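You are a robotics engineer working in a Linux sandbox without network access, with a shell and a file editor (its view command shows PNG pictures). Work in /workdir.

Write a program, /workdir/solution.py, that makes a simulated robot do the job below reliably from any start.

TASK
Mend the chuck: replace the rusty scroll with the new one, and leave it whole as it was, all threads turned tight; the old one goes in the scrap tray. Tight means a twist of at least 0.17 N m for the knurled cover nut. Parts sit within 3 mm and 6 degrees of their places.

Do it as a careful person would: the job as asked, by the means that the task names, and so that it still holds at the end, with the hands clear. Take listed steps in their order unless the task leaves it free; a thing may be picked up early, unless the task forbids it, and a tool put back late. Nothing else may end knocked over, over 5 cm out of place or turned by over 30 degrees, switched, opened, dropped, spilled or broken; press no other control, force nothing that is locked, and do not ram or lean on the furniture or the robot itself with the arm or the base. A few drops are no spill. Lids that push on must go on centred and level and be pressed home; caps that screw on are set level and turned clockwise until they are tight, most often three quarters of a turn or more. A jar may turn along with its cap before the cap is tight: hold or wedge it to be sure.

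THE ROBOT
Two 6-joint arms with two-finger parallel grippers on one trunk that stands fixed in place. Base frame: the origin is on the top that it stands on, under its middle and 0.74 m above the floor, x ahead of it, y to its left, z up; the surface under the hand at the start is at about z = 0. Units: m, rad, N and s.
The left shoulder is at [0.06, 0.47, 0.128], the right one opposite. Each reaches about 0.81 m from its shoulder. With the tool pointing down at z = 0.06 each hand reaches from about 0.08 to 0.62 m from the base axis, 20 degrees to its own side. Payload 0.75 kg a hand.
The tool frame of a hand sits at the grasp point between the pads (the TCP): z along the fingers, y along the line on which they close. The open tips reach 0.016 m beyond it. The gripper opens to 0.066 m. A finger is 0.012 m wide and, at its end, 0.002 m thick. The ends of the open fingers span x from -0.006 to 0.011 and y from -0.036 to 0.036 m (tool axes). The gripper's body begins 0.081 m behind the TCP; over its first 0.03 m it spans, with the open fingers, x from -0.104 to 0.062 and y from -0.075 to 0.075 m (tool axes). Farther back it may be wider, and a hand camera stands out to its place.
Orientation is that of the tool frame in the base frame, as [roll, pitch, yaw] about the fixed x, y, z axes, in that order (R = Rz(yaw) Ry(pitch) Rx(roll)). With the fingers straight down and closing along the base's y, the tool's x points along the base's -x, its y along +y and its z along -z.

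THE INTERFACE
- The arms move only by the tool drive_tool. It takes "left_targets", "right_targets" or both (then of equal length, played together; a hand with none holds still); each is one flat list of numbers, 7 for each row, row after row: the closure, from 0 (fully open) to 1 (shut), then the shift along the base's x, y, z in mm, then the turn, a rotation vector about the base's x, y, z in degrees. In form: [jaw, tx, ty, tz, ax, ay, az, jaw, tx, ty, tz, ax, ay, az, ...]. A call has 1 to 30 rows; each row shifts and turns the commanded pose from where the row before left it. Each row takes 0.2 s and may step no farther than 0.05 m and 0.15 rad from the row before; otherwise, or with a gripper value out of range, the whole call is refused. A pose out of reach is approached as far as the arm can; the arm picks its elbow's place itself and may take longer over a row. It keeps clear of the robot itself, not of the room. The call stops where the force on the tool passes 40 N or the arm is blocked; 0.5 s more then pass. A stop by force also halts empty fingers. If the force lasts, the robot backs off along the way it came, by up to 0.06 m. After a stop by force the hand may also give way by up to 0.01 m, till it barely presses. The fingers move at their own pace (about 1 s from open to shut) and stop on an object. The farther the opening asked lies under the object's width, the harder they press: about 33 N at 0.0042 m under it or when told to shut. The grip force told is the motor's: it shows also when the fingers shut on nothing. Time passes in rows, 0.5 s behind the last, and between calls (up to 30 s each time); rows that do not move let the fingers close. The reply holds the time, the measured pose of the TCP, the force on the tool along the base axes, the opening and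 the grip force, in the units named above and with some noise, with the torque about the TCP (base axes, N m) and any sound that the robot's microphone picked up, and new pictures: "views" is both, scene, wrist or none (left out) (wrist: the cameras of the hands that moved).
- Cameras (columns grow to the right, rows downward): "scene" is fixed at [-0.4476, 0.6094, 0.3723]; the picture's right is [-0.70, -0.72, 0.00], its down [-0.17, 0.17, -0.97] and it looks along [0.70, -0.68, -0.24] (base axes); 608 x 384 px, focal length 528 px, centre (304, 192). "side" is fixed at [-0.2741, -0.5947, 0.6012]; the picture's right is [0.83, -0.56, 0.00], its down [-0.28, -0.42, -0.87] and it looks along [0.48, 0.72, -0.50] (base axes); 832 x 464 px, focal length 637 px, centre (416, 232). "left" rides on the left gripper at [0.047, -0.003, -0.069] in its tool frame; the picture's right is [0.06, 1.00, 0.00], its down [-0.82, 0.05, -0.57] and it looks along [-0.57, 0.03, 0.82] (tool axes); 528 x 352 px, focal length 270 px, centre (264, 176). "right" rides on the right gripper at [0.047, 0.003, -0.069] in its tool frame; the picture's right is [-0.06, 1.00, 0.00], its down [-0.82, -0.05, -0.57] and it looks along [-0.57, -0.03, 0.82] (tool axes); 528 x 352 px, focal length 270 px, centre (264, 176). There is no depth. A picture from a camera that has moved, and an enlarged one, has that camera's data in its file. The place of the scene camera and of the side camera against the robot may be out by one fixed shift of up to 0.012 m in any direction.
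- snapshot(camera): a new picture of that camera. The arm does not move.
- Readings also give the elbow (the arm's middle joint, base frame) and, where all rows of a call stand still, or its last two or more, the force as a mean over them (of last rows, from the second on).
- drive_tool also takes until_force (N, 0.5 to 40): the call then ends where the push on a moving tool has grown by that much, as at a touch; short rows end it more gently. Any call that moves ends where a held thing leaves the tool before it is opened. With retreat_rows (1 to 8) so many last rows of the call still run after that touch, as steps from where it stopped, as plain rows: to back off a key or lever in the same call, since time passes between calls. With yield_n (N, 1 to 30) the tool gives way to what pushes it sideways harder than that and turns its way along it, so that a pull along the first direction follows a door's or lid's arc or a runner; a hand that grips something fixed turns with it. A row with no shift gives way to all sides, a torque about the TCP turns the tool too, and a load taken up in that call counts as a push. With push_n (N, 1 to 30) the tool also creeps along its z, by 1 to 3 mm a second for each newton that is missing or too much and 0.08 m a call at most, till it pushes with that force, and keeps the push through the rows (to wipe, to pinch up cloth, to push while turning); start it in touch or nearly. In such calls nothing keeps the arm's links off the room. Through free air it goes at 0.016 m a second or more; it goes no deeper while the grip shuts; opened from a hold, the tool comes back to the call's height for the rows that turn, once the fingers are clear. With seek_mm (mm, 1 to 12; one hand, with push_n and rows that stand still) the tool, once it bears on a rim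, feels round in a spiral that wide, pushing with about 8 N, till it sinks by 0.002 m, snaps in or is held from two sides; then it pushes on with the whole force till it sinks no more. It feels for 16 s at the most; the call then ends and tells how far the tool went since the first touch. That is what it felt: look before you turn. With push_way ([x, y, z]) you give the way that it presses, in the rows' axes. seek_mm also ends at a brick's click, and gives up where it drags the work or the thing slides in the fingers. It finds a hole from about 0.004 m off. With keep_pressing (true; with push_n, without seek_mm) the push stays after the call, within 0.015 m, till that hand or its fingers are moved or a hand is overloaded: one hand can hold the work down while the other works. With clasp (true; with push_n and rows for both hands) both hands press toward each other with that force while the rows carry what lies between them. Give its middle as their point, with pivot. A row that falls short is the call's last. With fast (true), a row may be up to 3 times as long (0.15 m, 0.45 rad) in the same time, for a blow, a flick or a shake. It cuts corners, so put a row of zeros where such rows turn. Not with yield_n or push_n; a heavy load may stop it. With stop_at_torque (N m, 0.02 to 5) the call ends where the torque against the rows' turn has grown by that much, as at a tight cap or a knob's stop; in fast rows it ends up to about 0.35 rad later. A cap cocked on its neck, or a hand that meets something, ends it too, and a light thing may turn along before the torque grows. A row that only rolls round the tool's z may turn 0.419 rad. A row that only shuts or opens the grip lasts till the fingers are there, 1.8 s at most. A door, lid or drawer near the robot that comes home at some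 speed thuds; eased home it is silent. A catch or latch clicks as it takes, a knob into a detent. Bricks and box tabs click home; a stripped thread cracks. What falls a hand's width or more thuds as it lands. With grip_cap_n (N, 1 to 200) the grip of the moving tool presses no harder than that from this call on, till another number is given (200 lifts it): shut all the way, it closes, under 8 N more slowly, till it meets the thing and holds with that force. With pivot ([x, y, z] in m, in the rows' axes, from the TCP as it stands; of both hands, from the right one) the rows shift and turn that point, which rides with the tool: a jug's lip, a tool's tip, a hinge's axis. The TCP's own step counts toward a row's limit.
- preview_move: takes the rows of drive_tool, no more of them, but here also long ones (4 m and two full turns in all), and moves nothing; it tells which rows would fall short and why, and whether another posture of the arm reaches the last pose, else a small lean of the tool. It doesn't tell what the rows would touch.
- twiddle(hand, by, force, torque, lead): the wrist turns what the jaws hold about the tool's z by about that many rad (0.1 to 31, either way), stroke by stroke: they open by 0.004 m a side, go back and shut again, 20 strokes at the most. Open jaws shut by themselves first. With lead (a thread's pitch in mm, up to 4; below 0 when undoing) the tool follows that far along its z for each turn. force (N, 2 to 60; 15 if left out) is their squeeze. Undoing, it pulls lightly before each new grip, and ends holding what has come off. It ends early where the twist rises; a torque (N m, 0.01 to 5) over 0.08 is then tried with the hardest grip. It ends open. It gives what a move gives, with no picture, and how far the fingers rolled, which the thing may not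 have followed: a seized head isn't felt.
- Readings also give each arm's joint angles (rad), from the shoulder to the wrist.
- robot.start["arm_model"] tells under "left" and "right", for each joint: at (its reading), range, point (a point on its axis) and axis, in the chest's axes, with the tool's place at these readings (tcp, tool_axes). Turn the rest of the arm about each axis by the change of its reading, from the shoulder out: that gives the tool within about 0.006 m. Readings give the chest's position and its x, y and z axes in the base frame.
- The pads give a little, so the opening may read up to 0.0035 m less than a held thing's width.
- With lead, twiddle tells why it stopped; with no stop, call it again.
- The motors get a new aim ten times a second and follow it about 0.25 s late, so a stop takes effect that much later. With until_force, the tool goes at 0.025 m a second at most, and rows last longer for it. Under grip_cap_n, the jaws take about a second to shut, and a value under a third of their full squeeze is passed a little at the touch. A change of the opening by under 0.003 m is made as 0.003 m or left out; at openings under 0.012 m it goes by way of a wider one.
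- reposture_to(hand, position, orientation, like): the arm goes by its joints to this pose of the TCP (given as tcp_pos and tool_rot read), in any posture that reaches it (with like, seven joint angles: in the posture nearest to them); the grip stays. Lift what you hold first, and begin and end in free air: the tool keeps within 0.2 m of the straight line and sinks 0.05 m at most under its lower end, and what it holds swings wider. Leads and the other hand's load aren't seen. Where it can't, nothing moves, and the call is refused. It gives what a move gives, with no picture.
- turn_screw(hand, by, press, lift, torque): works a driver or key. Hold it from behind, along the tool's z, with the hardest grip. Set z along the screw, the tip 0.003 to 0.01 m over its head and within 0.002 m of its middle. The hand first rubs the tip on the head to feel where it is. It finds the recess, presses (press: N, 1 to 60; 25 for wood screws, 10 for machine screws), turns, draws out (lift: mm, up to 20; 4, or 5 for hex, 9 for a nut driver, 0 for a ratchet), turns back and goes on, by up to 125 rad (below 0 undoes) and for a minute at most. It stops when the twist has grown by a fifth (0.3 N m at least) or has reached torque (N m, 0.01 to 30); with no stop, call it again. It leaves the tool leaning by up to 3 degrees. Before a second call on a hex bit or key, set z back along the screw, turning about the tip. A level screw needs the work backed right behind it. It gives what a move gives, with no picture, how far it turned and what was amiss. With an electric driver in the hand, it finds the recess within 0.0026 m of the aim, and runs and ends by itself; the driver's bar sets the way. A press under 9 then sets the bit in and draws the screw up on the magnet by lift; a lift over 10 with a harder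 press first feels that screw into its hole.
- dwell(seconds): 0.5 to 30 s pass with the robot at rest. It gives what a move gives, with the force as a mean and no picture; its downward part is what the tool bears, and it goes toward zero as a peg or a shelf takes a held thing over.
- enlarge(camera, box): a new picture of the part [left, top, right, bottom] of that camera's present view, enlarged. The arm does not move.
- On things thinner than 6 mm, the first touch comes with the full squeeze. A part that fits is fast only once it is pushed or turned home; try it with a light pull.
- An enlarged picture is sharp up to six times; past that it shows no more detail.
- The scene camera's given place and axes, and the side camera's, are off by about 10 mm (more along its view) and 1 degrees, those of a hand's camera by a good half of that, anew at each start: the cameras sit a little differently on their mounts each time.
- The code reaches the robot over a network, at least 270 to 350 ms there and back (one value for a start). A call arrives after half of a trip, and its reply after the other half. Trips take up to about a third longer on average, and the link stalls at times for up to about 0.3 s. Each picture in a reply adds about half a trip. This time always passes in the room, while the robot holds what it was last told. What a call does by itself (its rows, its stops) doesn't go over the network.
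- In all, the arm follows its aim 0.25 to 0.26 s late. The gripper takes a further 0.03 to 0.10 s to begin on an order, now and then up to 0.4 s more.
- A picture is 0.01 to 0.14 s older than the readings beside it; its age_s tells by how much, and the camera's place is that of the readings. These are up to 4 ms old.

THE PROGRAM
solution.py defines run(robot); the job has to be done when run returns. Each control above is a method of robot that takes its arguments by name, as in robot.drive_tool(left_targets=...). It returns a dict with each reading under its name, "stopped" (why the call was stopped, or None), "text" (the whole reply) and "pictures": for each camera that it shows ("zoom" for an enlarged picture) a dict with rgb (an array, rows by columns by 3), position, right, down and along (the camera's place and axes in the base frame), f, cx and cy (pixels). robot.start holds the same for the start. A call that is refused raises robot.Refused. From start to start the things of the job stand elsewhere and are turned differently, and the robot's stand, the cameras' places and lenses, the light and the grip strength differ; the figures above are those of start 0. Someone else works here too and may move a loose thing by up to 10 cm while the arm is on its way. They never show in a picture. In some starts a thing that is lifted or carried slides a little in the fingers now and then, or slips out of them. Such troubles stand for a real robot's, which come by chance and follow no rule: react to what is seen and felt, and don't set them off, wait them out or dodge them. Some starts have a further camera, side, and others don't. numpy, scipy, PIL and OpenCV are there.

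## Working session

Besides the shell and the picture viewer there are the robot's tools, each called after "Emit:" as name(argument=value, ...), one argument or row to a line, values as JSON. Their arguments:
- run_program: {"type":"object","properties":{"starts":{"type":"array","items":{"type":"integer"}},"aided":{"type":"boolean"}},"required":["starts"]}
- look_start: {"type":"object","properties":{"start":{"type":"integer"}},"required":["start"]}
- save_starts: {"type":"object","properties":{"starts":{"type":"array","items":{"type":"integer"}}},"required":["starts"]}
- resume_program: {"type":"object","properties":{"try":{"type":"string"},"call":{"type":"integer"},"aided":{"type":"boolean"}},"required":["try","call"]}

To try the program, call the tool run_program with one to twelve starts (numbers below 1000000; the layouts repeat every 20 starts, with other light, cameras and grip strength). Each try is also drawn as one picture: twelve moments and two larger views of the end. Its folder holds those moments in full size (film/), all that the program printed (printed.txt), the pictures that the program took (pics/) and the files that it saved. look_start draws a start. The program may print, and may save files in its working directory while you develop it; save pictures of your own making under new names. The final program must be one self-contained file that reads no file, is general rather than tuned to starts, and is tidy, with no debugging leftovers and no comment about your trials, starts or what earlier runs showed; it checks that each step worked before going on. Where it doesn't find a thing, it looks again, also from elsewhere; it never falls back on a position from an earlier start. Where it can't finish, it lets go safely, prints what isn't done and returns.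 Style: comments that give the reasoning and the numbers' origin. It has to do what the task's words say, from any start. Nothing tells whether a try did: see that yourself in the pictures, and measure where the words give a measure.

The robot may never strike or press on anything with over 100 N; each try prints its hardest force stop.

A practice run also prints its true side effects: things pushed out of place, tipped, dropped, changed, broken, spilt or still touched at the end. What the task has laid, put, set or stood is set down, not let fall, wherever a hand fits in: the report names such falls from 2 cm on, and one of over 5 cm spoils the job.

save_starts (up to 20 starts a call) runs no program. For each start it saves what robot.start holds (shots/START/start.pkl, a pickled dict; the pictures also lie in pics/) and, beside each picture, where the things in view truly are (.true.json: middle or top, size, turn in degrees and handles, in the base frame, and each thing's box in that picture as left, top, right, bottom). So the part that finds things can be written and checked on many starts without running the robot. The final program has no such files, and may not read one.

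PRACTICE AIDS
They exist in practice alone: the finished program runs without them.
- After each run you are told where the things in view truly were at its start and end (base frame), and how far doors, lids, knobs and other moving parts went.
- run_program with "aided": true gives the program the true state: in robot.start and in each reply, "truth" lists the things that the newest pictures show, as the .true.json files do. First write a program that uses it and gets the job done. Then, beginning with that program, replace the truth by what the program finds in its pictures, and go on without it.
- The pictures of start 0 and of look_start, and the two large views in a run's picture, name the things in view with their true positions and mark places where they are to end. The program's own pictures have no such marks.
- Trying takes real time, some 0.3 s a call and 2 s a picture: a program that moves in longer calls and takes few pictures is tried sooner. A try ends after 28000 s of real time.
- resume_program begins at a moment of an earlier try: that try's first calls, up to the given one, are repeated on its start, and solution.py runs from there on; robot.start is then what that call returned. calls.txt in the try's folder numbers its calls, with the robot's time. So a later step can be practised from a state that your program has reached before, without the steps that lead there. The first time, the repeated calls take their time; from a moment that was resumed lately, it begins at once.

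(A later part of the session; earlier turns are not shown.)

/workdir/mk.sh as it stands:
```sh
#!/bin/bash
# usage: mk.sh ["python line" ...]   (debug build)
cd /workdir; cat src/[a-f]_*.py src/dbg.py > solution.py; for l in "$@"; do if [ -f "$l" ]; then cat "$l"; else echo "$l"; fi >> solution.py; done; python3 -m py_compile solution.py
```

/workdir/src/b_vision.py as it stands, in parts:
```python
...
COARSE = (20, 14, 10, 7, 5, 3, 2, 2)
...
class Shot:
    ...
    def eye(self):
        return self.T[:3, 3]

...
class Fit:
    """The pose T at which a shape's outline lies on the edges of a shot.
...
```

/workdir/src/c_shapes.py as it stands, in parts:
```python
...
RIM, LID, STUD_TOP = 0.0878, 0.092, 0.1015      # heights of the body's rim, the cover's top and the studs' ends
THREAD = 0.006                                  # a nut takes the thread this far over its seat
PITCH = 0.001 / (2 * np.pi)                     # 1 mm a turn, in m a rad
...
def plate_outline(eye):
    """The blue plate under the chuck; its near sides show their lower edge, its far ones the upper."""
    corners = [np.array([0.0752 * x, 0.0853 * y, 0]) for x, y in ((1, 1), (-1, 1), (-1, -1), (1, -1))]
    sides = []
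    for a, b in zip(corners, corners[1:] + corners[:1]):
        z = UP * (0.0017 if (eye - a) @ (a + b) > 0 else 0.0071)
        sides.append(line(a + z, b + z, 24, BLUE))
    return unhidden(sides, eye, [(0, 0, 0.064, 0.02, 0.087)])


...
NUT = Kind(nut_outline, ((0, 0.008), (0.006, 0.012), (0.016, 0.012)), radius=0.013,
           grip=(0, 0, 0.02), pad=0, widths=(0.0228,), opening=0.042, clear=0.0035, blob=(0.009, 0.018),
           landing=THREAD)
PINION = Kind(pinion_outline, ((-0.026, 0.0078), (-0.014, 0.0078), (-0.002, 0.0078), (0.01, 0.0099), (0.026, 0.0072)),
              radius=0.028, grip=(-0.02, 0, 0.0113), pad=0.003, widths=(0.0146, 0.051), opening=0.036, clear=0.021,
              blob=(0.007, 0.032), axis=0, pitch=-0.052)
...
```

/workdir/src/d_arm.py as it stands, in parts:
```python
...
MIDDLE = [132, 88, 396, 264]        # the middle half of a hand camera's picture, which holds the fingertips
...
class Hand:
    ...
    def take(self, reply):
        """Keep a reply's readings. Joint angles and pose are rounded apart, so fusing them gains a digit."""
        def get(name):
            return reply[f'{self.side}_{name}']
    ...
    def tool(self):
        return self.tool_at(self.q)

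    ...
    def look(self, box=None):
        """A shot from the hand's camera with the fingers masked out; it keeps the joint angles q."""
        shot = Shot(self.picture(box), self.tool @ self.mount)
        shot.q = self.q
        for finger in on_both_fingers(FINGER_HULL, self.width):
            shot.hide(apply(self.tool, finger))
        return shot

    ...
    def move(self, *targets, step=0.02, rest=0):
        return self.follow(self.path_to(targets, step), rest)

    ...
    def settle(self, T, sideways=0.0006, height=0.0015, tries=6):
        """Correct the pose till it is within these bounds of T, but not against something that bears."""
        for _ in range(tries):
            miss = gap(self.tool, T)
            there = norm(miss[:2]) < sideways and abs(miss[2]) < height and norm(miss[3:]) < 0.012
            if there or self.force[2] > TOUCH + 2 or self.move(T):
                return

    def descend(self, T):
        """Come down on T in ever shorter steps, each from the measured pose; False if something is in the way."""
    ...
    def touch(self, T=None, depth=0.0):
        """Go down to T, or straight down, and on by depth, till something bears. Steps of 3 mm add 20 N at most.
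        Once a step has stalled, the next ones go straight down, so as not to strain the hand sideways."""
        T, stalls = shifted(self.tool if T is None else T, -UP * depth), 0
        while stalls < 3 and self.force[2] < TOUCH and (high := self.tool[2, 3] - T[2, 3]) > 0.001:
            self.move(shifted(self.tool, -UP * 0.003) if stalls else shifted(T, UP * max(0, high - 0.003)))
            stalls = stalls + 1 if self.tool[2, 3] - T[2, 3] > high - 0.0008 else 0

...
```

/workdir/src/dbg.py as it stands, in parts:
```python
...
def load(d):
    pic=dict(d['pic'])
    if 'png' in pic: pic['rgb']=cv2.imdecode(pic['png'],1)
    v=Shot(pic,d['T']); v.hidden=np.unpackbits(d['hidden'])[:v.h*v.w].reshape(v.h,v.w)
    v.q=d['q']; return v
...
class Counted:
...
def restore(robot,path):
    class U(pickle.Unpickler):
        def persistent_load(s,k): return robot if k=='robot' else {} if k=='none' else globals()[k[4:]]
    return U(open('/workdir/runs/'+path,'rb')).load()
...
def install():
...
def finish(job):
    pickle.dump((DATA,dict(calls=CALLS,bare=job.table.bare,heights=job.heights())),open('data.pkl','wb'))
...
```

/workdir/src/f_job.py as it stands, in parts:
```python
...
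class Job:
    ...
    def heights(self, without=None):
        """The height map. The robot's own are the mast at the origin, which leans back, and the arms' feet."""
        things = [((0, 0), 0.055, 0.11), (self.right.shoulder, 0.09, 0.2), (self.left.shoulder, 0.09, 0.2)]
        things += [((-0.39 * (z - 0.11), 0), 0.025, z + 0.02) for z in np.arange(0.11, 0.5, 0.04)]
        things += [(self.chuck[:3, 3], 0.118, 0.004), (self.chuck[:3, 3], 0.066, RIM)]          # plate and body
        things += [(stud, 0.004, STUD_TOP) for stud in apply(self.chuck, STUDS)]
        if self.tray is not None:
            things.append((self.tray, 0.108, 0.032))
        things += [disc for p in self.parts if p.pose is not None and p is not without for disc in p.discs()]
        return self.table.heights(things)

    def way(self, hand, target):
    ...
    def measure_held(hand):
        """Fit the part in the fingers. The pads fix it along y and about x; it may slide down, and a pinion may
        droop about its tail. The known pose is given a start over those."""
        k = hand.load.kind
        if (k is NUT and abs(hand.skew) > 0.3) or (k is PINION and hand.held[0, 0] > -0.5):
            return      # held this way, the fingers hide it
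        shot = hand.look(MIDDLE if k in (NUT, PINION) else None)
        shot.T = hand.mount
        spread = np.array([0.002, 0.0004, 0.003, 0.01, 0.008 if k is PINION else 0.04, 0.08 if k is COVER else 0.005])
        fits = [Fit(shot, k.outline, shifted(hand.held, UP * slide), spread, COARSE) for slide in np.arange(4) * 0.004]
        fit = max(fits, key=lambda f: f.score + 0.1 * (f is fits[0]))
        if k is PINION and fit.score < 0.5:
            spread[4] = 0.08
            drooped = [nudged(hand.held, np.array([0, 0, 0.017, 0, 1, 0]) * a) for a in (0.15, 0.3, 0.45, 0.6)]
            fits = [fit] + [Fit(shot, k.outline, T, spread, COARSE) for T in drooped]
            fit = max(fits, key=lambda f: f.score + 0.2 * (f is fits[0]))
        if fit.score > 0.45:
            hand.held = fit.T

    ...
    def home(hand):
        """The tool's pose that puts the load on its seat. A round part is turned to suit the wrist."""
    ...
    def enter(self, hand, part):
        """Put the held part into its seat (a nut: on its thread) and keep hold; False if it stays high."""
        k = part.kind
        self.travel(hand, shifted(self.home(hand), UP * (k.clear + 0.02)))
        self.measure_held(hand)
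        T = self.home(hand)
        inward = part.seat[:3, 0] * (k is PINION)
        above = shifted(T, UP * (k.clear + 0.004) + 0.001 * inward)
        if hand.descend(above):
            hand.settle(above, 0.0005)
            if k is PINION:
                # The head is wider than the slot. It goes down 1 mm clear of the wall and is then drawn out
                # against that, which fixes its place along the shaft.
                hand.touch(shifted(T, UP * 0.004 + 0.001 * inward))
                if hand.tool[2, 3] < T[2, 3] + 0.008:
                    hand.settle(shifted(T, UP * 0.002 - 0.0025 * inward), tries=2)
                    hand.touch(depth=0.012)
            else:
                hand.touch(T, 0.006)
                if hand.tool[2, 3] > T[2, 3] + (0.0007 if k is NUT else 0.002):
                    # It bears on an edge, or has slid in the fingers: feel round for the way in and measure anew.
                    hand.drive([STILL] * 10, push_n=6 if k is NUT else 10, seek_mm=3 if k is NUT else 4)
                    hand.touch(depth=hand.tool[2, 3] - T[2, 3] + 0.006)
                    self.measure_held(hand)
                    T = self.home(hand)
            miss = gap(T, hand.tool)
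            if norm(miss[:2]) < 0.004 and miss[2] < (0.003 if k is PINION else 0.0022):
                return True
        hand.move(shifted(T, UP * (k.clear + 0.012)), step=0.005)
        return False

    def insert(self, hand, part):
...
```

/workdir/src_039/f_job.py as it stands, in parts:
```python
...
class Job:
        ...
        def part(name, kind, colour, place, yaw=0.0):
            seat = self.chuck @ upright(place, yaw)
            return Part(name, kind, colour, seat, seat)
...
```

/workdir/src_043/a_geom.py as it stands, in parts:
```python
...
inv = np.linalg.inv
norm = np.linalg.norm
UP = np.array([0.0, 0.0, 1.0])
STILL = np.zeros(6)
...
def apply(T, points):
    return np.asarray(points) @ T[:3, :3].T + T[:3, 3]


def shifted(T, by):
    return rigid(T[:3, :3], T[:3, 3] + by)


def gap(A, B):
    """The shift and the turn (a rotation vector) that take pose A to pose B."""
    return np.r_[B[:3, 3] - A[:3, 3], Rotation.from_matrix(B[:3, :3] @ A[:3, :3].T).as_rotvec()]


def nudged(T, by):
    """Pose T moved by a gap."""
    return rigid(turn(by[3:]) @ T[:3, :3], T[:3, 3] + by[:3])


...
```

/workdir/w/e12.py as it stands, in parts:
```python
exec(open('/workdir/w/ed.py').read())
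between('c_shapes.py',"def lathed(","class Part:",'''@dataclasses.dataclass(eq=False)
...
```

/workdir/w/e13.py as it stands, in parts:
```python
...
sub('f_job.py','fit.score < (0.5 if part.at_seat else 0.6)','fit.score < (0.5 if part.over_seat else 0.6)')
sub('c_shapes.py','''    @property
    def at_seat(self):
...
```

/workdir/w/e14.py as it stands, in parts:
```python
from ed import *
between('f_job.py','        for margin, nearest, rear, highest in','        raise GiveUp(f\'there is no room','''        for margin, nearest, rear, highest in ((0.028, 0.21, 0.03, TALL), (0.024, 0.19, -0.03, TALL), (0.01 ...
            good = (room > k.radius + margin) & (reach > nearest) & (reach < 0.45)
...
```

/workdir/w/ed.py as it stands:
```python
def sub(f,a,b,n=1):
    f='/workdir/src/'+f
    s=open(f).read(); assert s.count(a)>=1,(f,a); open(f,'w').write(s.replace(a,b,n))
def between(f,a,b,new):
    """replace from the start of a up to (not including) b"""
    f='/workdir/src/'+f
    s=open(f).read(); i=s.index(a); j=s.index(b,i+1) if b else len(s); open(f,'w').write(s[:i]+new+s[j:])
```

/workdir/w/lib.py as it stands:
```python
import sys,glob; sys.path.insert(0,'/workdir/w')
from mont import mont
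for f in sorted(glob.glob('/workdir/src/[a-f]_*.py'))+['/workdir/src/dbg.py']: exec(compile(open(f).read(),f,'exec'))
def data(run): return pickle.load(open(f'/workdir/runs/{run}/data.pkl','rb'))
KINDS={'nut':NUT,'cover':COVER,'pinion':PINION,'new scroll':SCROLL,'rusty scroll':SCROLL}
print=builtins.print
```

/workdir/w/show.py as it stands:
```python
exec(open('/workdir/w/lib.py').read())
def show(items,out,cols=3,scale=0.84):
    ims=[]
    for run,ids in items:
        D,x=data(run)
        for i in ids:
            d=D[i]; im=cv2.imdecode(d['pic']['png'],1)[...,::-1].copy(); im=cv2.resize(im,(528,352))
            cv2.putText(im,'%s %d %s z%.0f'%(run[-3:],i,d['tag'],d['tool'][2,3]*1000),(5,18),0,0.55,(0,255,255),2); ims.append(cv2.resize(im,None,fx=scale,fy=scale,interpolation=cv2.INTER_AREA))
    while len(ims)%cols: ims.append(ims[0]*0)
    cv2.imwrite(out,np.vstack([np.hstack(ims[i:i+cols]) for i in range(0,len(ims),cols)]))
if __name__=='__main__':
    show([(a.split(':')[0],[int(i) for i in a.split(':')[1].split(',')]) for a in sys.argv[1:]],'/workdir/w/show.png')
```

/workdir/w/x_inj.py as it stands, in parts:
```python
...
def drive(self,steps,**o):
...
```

```bash
cd /workdir && python3 w/show.py 044_start410:56,58,63,71,72,77 && sed -n 139,150p runs/044_start410/log.txt | cut -c1-170
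```

```text
 1475 #854   inspect first pinion FAIL pic77 s0.95/40 [265.0 -100.9 8.3 y18 t3.1] true [258 -90   9] y118 t93 d
 1523 #874   inspect first pinion ok pic83 s0.83/90 [265.0 -101.3 9.1 y18 t2.6] true [258 -90   9] y118 t93 d[-5.2 -7.9 -0.1]
 1537 #886    measure_held pic83 s0.83/90 rel [ 3.3  0.  10.4] -0.0 [264.9 -101.8 31.2 y18 t2.5] true [258 -90   9] y118 t93
 1537 #886  free_spot [264.0 -152.0 9.8 y4 t3.0]
 1540 #887   measure_held pic83 s0.83/90 rel [ 3.3  0.  10.4] -0.0 [265.1 -149.8 38.8 y4 t2.7] true [258 -90   9] y118 t93
 1549 #895   touch e[ 0.6 -1.2  2.2] F[-1.7 -4.4 10.5]
 1556 #900   release strain [ 4.  6.  1. -3. -3.  9.] relax [0.1 0.3 0. ] open [-0.1  0.1  0. ]
 1561 #903   inspect first pinion ok pic84 s0.86/90 [266.0 -150.9 8.1 y4 t3.2] true [ 259 -140    9] y99 t93 d[ 1.3  2.  -1. ]
 1575 #915    measure_held pic85 s0.76/59 rel [-15.7  -0.6   9.4] -0.0 [265.5 -153.6 32.3 y3 t3.3] true [ 260 -142   32] y99 t93
 1584 #918   measure_held pic86 s0.58/59 rel [-15.7  -0.6   9.3] -0.0 [237.8 -6.7 128.9 y179 t0.4] true [227   1 129] y-91 t90
 1602 #935   touch e[ 0.8 -1.5 -0.8] F[0.4 0.8 2.4]
 1605 #938   touch e F[-1.3  1.7  9. ]
```

View /workdir/w/show.png

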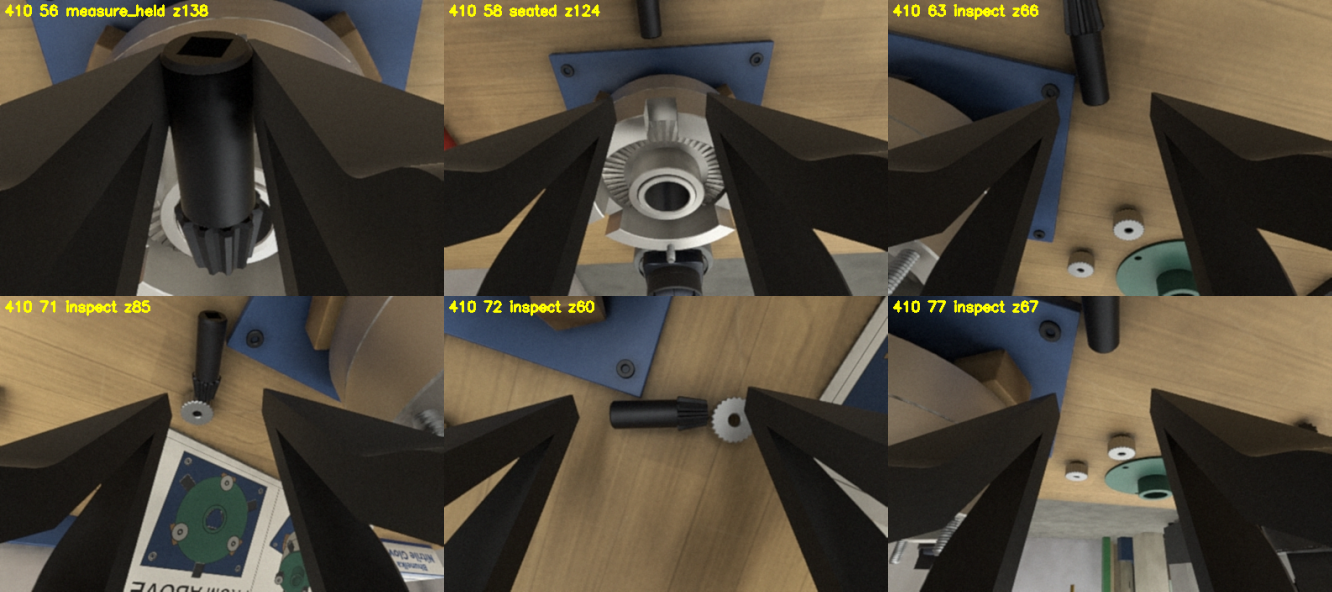

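```bash
cd /workdir && cat > w/t_bolt.py <<'E'
exec(open('/workdir/w/lib.py').read())
D,x=data('044_start410')
n,i,job=restore(None,'044_start410/cp_11.pkl')
rays=[]
for idx,uv in ((72,(215.5,85.7)),(71,(304,50.5)),(63,(193,109)),(77,(193,42))):
    v=load(D[idx]); d=v.T[:3,:3]@np.r_[(np.array(uv)-v.centre)/v.f,1]; d/=norm(d); rays.append((v.eye,d))
A=sum(np.eye(3)-np.outer(d,d) for e,d in rays); b=sum((np.eye(3)-np.outer(d,d))@e for e,d in rays)
p=np.linalg.solve(A,b); print(apply(inv(job.chuck),p), [norm(np.cross(p-e,d)) for e,d in rays])
E
python3 w/t_bolt.py
```

```text
[ 0.0603 -0.0768  0.0099] [np.float64(0.0012648459304081439), np.float64(0.00043684650047179667), np.float64(9.391728565972031e-05), np.float64(0.0008866183601990768)]
```

```bash
cd /workdir && cp -r src src_044 && cat > w/x_peek.py <<'E'
def run(robot):
    global _log
    _log=open('log.txt','w'); install(); robot=Counted(robot)
    robot.n,first,job=restore(robot,'044_start410/cp_11.pkl')
    h=job.right; h.take(robot.r.start); h.closure=1.0
    v=h.look(MIDDLE); v=h.look()
    robot.enlarge(camera='scene',box=[200,120,420,260])
    finish(job)
E
./mk.sh w/x_peek.py; sed -n 704,712p runs/044_start410/calls.txt | cut -c1-150
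```

```text
704 1205.0 s drive_tool
705 1206.3 s drive_tool
706 1207.3 s drive_tool
707 1208.3 s drive_tool
708 1209.4 s drive_tool
709 1210.7 s drive_tool
710 1212.3 s drive_tool
711 1214.0 s drive_tool
712 1215.5 s drive_tool
```

Emit:
resume_program(
  try="044_start410",
  call=708,
  aided=true,
)

```text
start 410: the program ran to its end; ended at 1211 s after 3 calls; force stops 0; side effects: sc pinion0 is still touched; picture: runs/045_start410/film.png
truly, at the start (base frame, m): new scroll middle [0.214, -0.189, 0.016], turned 118.0 degrees; green back cover middle [0.17, 0.0, 0.1], turned -90.0 degrees; bevel pinion middle [0.226, 0.0, 0.077], turned 89.0 degrees; bevel pinion middle [0.142, 0.049, 0.077], turned -150.0 degrees; bevel pinion middle [0.142, -0.049, 0.077], turned 151.0 degrees; knurled cover nut middle [0.198, -0.048, 0.1], turned -90.0 degrees; knurled cover nut middle [0.198, 0.048, 0.1], turned -90.0 degrees; knurled cover nut middle [0.114, 0.0, 0.1], turned -90.0 degrees; scrap top [0.2, 0.28, 0.004], turned -90.0 degrees; leaflet middle [0.472, 0.085, 0.133], turned -102.0 degrees; scrap tray middle [0.2, 0.28, 0.016], turned -90.0 degrees; box of nitrile gloves middle [0.53, 0.48, 0.033], turned -85.0 degrees
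truly, at the end (base frame, m): new scroll middle [0.17, 0.0, 0.071], turned 153.0 degrees; green back cover middle [0.06, -0.215, 0.012], turned -89.0 degrees; bevel pinion middle [0.23, 0.001, 0.086], turned -157.0 degrees; bevel pinion middle [0.373, -0.227, 0.009], turned 68.0 degrees; bevel pinion middle [0.19, -0.292, 0.009], turned 10.0 degrees; knurled cover nut middle [0.138, -0.143, 0.008], turned -23.0 degrees; knurled cover nut middle [0.297, -0.081, 0.008], turned -130.0 degrees; knurled cover nut middle [0.073, -0.114, 0.008], turned 76.0 degrees; rusty scroll middle [0.206, 0.283, 0.02], turned -64.0 degrees; scrap top [0.2, 0.28, 0.004], turned -90.0 degrees; leaflet middle [0.472, 0.085, 0.133], turned -102.0 degrees; scrap tray middle [0.2, 0.28, 0.016], turned -90.0 degrees; box of nitrile gloves middle [0.53, 0.48, 0.033], turned -85.0 degrees
```

```bash
cd /workdir && python3 w/show.py 045_start410:0,1 044_start410:56 && ls runs/045_start410/pics
```

```text
767_zoom.json
767_zoom.png
768_right.json
768_right.png
769_zoom.json
769_zoom.png
```

View /workdir/w/show.png

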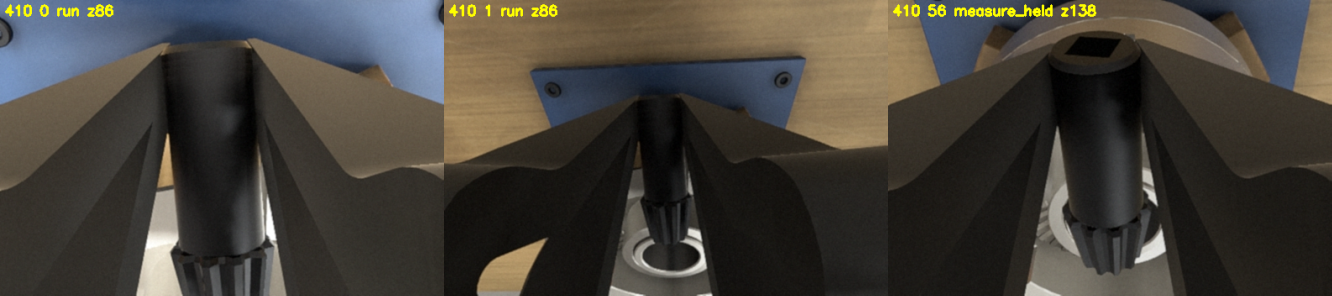

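```bash
cd /workdir && cat > w/t_tip.py <<'E'
exec(open('/workdir/w/lib.py').read())
import re
out=[]
for r in sorted(glob.glob('/workdir/runs/04[0234]_*')):
    run=os.path.basename(r)
    try: n,i,job=restore(None,run+'/cp_3.pkl')
    except Exception as e: continue
    D,x=data(run)
    cov=None
    for d in D:
        t=[t for t in d['truth'] if 'cover' in t['name'] and 'nut' not in t['name'] and 'centre' in t]
        if t: cov=np.array(t[0]['centre']); break
    for d in D:
        if d['tag']=='measure_held' and d.get('load') and 'pinion' in d['load'] and 'fit' in d and d['fit'][2,3]>0.11 and d['t']>1000:
            p=[p for p in job.pinions if p.name==d['load']][0]
            if norm(d['fit'][:2,3]-p.seat[:2,3])>0.012: continue
            t=[t for t in d['truth'] if 'pinion' in t['name'] and t['centre'][2]>0.1]
            if not t: continue
            e=(np.array(t[0]['centre'])-cov*[1,1,0])-(d['fit'][:3,3]-job.chuck[:3,3])
            out.append((run,d['load'][:3],*(e@p.seat[:3,:3]*1000).round(1)))
for k in ('fir','sec','thi'):
    a=np.array([o[2:] for o in out if o[1]==k]); print(k,len(a),'mean',a.mean(0).round(2),'sd',a.std(0).round(2),'min',a.min(0),'max',a.max(0))
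print([o for o in out if '410' in o[0]])
E
python3 w/t_tip.py 2>&1 | tail -6 | cut -c1-400
cat > w/t_tip2.py <<'E'
exec(open('/workdir/w/lib.py').read())
D,x=data('044_start410'); held=D[57]['held'] if D[57]['held'] is not None else D[56]['held']
D2,x=data('045_start410')
for i in (0,1):
    v=load(D2[i]); v.T=D2[i]['mount']
    spread=np.array([0.002, 0.0004, 0.003, 0.01, 0.008, 0.005])
    print('plain',[(round(f.score,2),f.points) for f in [Fit(v,pinion_outline,shifted(held,UP*s),spread,COARSE) for s in np.arange(4)*0.004]])
    spread[4]=0.08
    for a in (-0.6,-0.45,-0.3,-0.15,0.15,0.3):
        f=Fit(v,pinion_outline,nudged(held,np.array([0,0,0.017,0,1,0])*a),spread,COARSE); print(a,round(f.score,2),f.points,(f.T[:3,3]*1000).round(1),round(np.degrees(math.asin(f.T[0,2])),1))
print(held[:3,3])
E
python3 w/t_tip2.py
```

```text
fir 57 mean [-0.07  0.85  0.22] sd [0.65 1.89 0.91] min [-1.3 -2.2 -2.1] max [1.8 4.3 2.4]
sec 50 mean [-0.19  0.43  0.39] sd [0.58 1.78 0.72] min [-2.2 -3.3 -1. ] max [0.8 3.7 2.4]
thi 64 mean [-0.78  0.36  0.23] sd [0.7  2.01 0.71] min [-2.3 -3.5 -1.3] max [1.7 4.5 2.5]
[('044_start410', 'fir', np.float64(-0.7), np.float64(-2.1), np.float64(1.4)), ('044_start410', 'fir', np.float64(-0.4), np.float64(-2.2), np.float64(0.1)), ('044_start410', 'sec', np.float64(-0.7), np.float64(-1.4), np.float64(0.1)), ('044_start410', 'thi', np.float64(1.2), np.float64(-0.8), np.float64(-0.3))]
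plain [(np.float64(0.27), 55), (np.float64(0.35), 49), (np.float64(0.32), 56), (np.float64(0.25), 55)]
-0.6 0.73 37 [-15.4   0.    3.9] 30.2
-0.45 0.83 36 [-14.5   0.    3.1] 25.1
-0.3 0.75 36 [-13.8   0.1   2. ] 20.9
-0.15 0.49 43 [-15.3  -0.    3.2] 8.9
0.15 0.3 53 [-16.3   0.2   7.8] -9.3
0.3 0.27 51 [-16.2  -0.   13.3] -20.3
plain [(np.float64(0.22), 55), (np.float64(0.09), 53), (np.float64(0.13), 55), (np.float64(0.12), 56)]
-0.6 0.61 49 [-14.2   0.5   1.5] 27.6
-0.45 0.65 49 [-13.9   0.5   1.4] 25.2
-0.3 0.64 50 [-13.2   0.5   0.4] 20.7
-0.15 0.35 55 [-15.6  -0.1   4.1] 11.2
0.15 0.23 56 [-15.7  -0.4   7.3] -6.9
0.3 0.2 55 [-15.8  -0.3   7.2] -11.6
[-0.016   0.      0.0102]
```

```bash
cd /workdir && cat > w/e45.py <<'E'
exec(open('/workdir/w/ed.py').read())
sub('c_shapes.py',"""THREAD = 0.006  ""","""PLATE = (0.0752, 0.0853)                        # half the sides of the blue plate under the chuck
THREAD = 0.006  """)
sub('c_shapes.py','''    """The blue plate under the chuck; its near sides show their lower edge, its far ones the upper."""
    corners = [np.array([0.0752 * x, 0.0853 * y, 0]) for x, y in ((1, 1), (-1, 1), (-1, -1), (1, -1))]
''','''    """The plate's near sides show their lower edge, its far ones the upper."""
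    corners = [np.r_[np.multiply(PLATE, signs), 0] for signs in ((1, 1), (-1, 1), (-1, -1), (1, -1))]
''')
sub('f_job.py',"""        return self.table.heights(things)
""","""        plate = (abs(apply(inv(self.chuck), self.table.cells)[..., :2]) < PLATE).all(2)
        return np.maximum(self.table.heights(things), plate * 0.011)        # as high as its bolts' heads
""")
sub('f_job.py',"""(self.chuck[:3, 3], 0.066, RIM)]          # plate and body""","""(self.chuck[:3, 3], 0.066, RIM)]          # the chuck's site and body""")
sub('f_job.py','''it may slide down, and a pinion may
        droop about its tail.''','''it may slide down, and a pinion may
        tip about its tail.''')
sub('f_job.py',"""            drooped = [nudged(hand.held, np.array([0, 0, 0.017, 0, 1, 0]) * a) for a in (0.15, 0.3, 0.45, 0.6)]
            fits = [fit] + [Fit(shot, k.outline, T, spread, COARSE) for T in drooped]
""","""            tipped = [nudged(hand.held, np.array([0, 0, 0.017, 0, 1, 0]) * a) for a in np.arange(-0.6, 0.7, 0.15)]
            fits = [fit] + [Fit(shot, k.outline, T, spread, COARSE) for T in tipped]
""")
between('f_job.py',"        inward = part.seat[:3, 0] * (k is PINION)\n        above","        hand.move(shifted(T, UP * (k.clear + 0.012)), step=0.005)","""        inward = part.seat[:3, 0] * (k is PINION)
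        above = shifted(T, UP * (k.clear + 0.004) + 0.002 * inward)
        if hand.descend(above):
            hand.settle(above, 0.0005)
            if k is PINION:
                # The head is wider than the slot. It goes down 2 mm clear of the wall and is then drawn out
                # against that, which fixes its place along the shaft. Should it catch on the rim, it tips in the
                # fingers with too little force to be felt, so it is measured anew.
                hand.touch(shifted(T, UP * 0.004 + 0.002 * inward))
                if hand.tool[2, 3] < T[2, 3] + 0.008:
                    hand.settle(shifted(T, UP * 0.002 - 0.0025 * inward), tries=2)
                    hand.touch(depth=0.012)
                self.measure_held(hand)
            else:
                hand.touch(T, 0.006)
                if hand.tool[2, 3] > T[2, 3] + (0.0007 if k is NUT else 0.002):
                    # It bears on an edge, or has slid in the fingers: feel round for the way in and measure anew.
                    hand.drive([STILL] * 10, push_n=6 if k is NUT else 10, seek_mm=3 if k is NUT else 4)
                    hand.touch(depth=hand.tool[2, 3] - T[2, 3] + 0.006)
                    self.measure_held(hand)
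            T = self.home(hand)
            miss = gap(T, hand.tool)
            if norm(miss[:2]) < 0.004 and miss[2] < (0.003 if k is PINION else 0.0022) and norm(miss[3:]) < 0.15:
                return True
""")
E
python3 w/e45.py && awk 'length>120' src/[a-f]_*.py; diff -r src_044 src | head -80
```

```text
        things += [(self.chuck[:3, 3], 0.118, 0.004), (self.chuck[:3, 3], 0.066, RIM)]          # the chuck's site and body
diff -r src_044/c_shapes.py src/c_shapes.py
10a11
> PLATE = (0.0752, 0.0853)                        # half the sides of the blue plate under the chuck
18,19c19,20
<     """The blue plate under the chuck; its near sides show their lower edge, its far ones the upper."""
<     corners = [np.array([0.0752 * x, 0.0853 * y, 0]) for x, y in ((1, 1), (-1, 1), (-1, -1), (1, -1))]
---
>     """The plate's near sides show their lower edge, its far ones the upper."""
>     corners = [np.r_[np.multiply(PLATE, signs), 0] for signs in ((1, 1), (-1, 1), (-1, -1), (1, -1))]
diff -r src_044/f_job.py src/f_job.py
52c52
<         things += [(self.chuck[:3, 3], 0.118, 0.004), (self.chuck[:3, 3], 0.066, RIM)]          # plate and body
---
>         things += [(self.chuck[:3, 3], 0.118, 0.004), (self.chuck[:3, 3], 0.066, RIM)]          # the chuck's site and body
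57c57,58
<         return self.table.heights(things)
---
>         plate = (abs(apply(inv(self.chuck), self.table.cells)[..., :2]) < PLATE).all(2)
>         return np.maximum(self.table.heights(things), plate * 0.011)        # as high as its bolts' heads
337c338
<         droop about its tail. The known pose is given a start over those."""
---
>         tip about its tail. The known pose is given a start over those."""
348,349c349,350
<             drooped = [nudged(hand.held, np.array([0, 0, 0.017, 0, 1, 0]) * a) for a in (0.15, 0.3, 0.45, 0.6)]
<             fits = [fit] + [Fit(shot, k.outline, T, spread, COARSE) for T in drooped]
---
>             tipped = [nudged(hand.held, np.array([0, 0, 0.017, 0, 1, 0]) * a) for a in np.arange(-0.6, 0.7, 0.15)]
>             fits = [fit] + [Fit(shot, k.outline, T, spread, COARSE) for T in tipped]
613c614
<         above = shifted(T, UP * (k.clear + 0.004) + 0.001 * inward)
---
>         above = shifted(T, UP * (k.clear + 0.004) + 0.002 * inward)
617,619c618,621
<                 # The head is wider than the slot. It goes down 1 mm clear of the wall and is then drawn out
<                 # against that, which fixes its place along the shaft.
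<                 hand.touch(shifted(T, UP * 0.004 + 0.001 * inward))
---
>                 # The head is wider than the slot. It goes down 2 mm clear of the wall and is then drawn out
>                 # against that, which fixes its place along the shaft. Should it catch on the rim, it tips in the
>                 # fingers with too little force to be felt, so it is measured anew.
>                 hand.touch(shifted(T, UP * 0.004 + 0.002 * inward))
622a625
>                 self.measure_held(hand)
630c633
<                     T = self.home(hand)
---
>             T = self.home(hand)
632c635
<             if norm(miss[:2]) < 0.004 and miss[2] < (0.003 if k is PINION else 0.0022):
---
>             if norm(miss[:2]) < 0.004 and miss[2] < (0.003 if k is PINION else 0.0022) and norm(miss[3:]) < 0.15:
```

```bash
cd /workdir && python3 - <<'E'
exec(open('/workdir/w/ed.py').read())
sub('f_job.py',"""(self.chuck[:3, 3], 0.066, RIM)]          # the chuck's site and body""","""(self.chuck[:3, 3], 0.066, RIM)]      # its site and body""")
E
awk 'length>120' src/[a-f]_*.py; ./mk.sh
```

```text
(no output)
```

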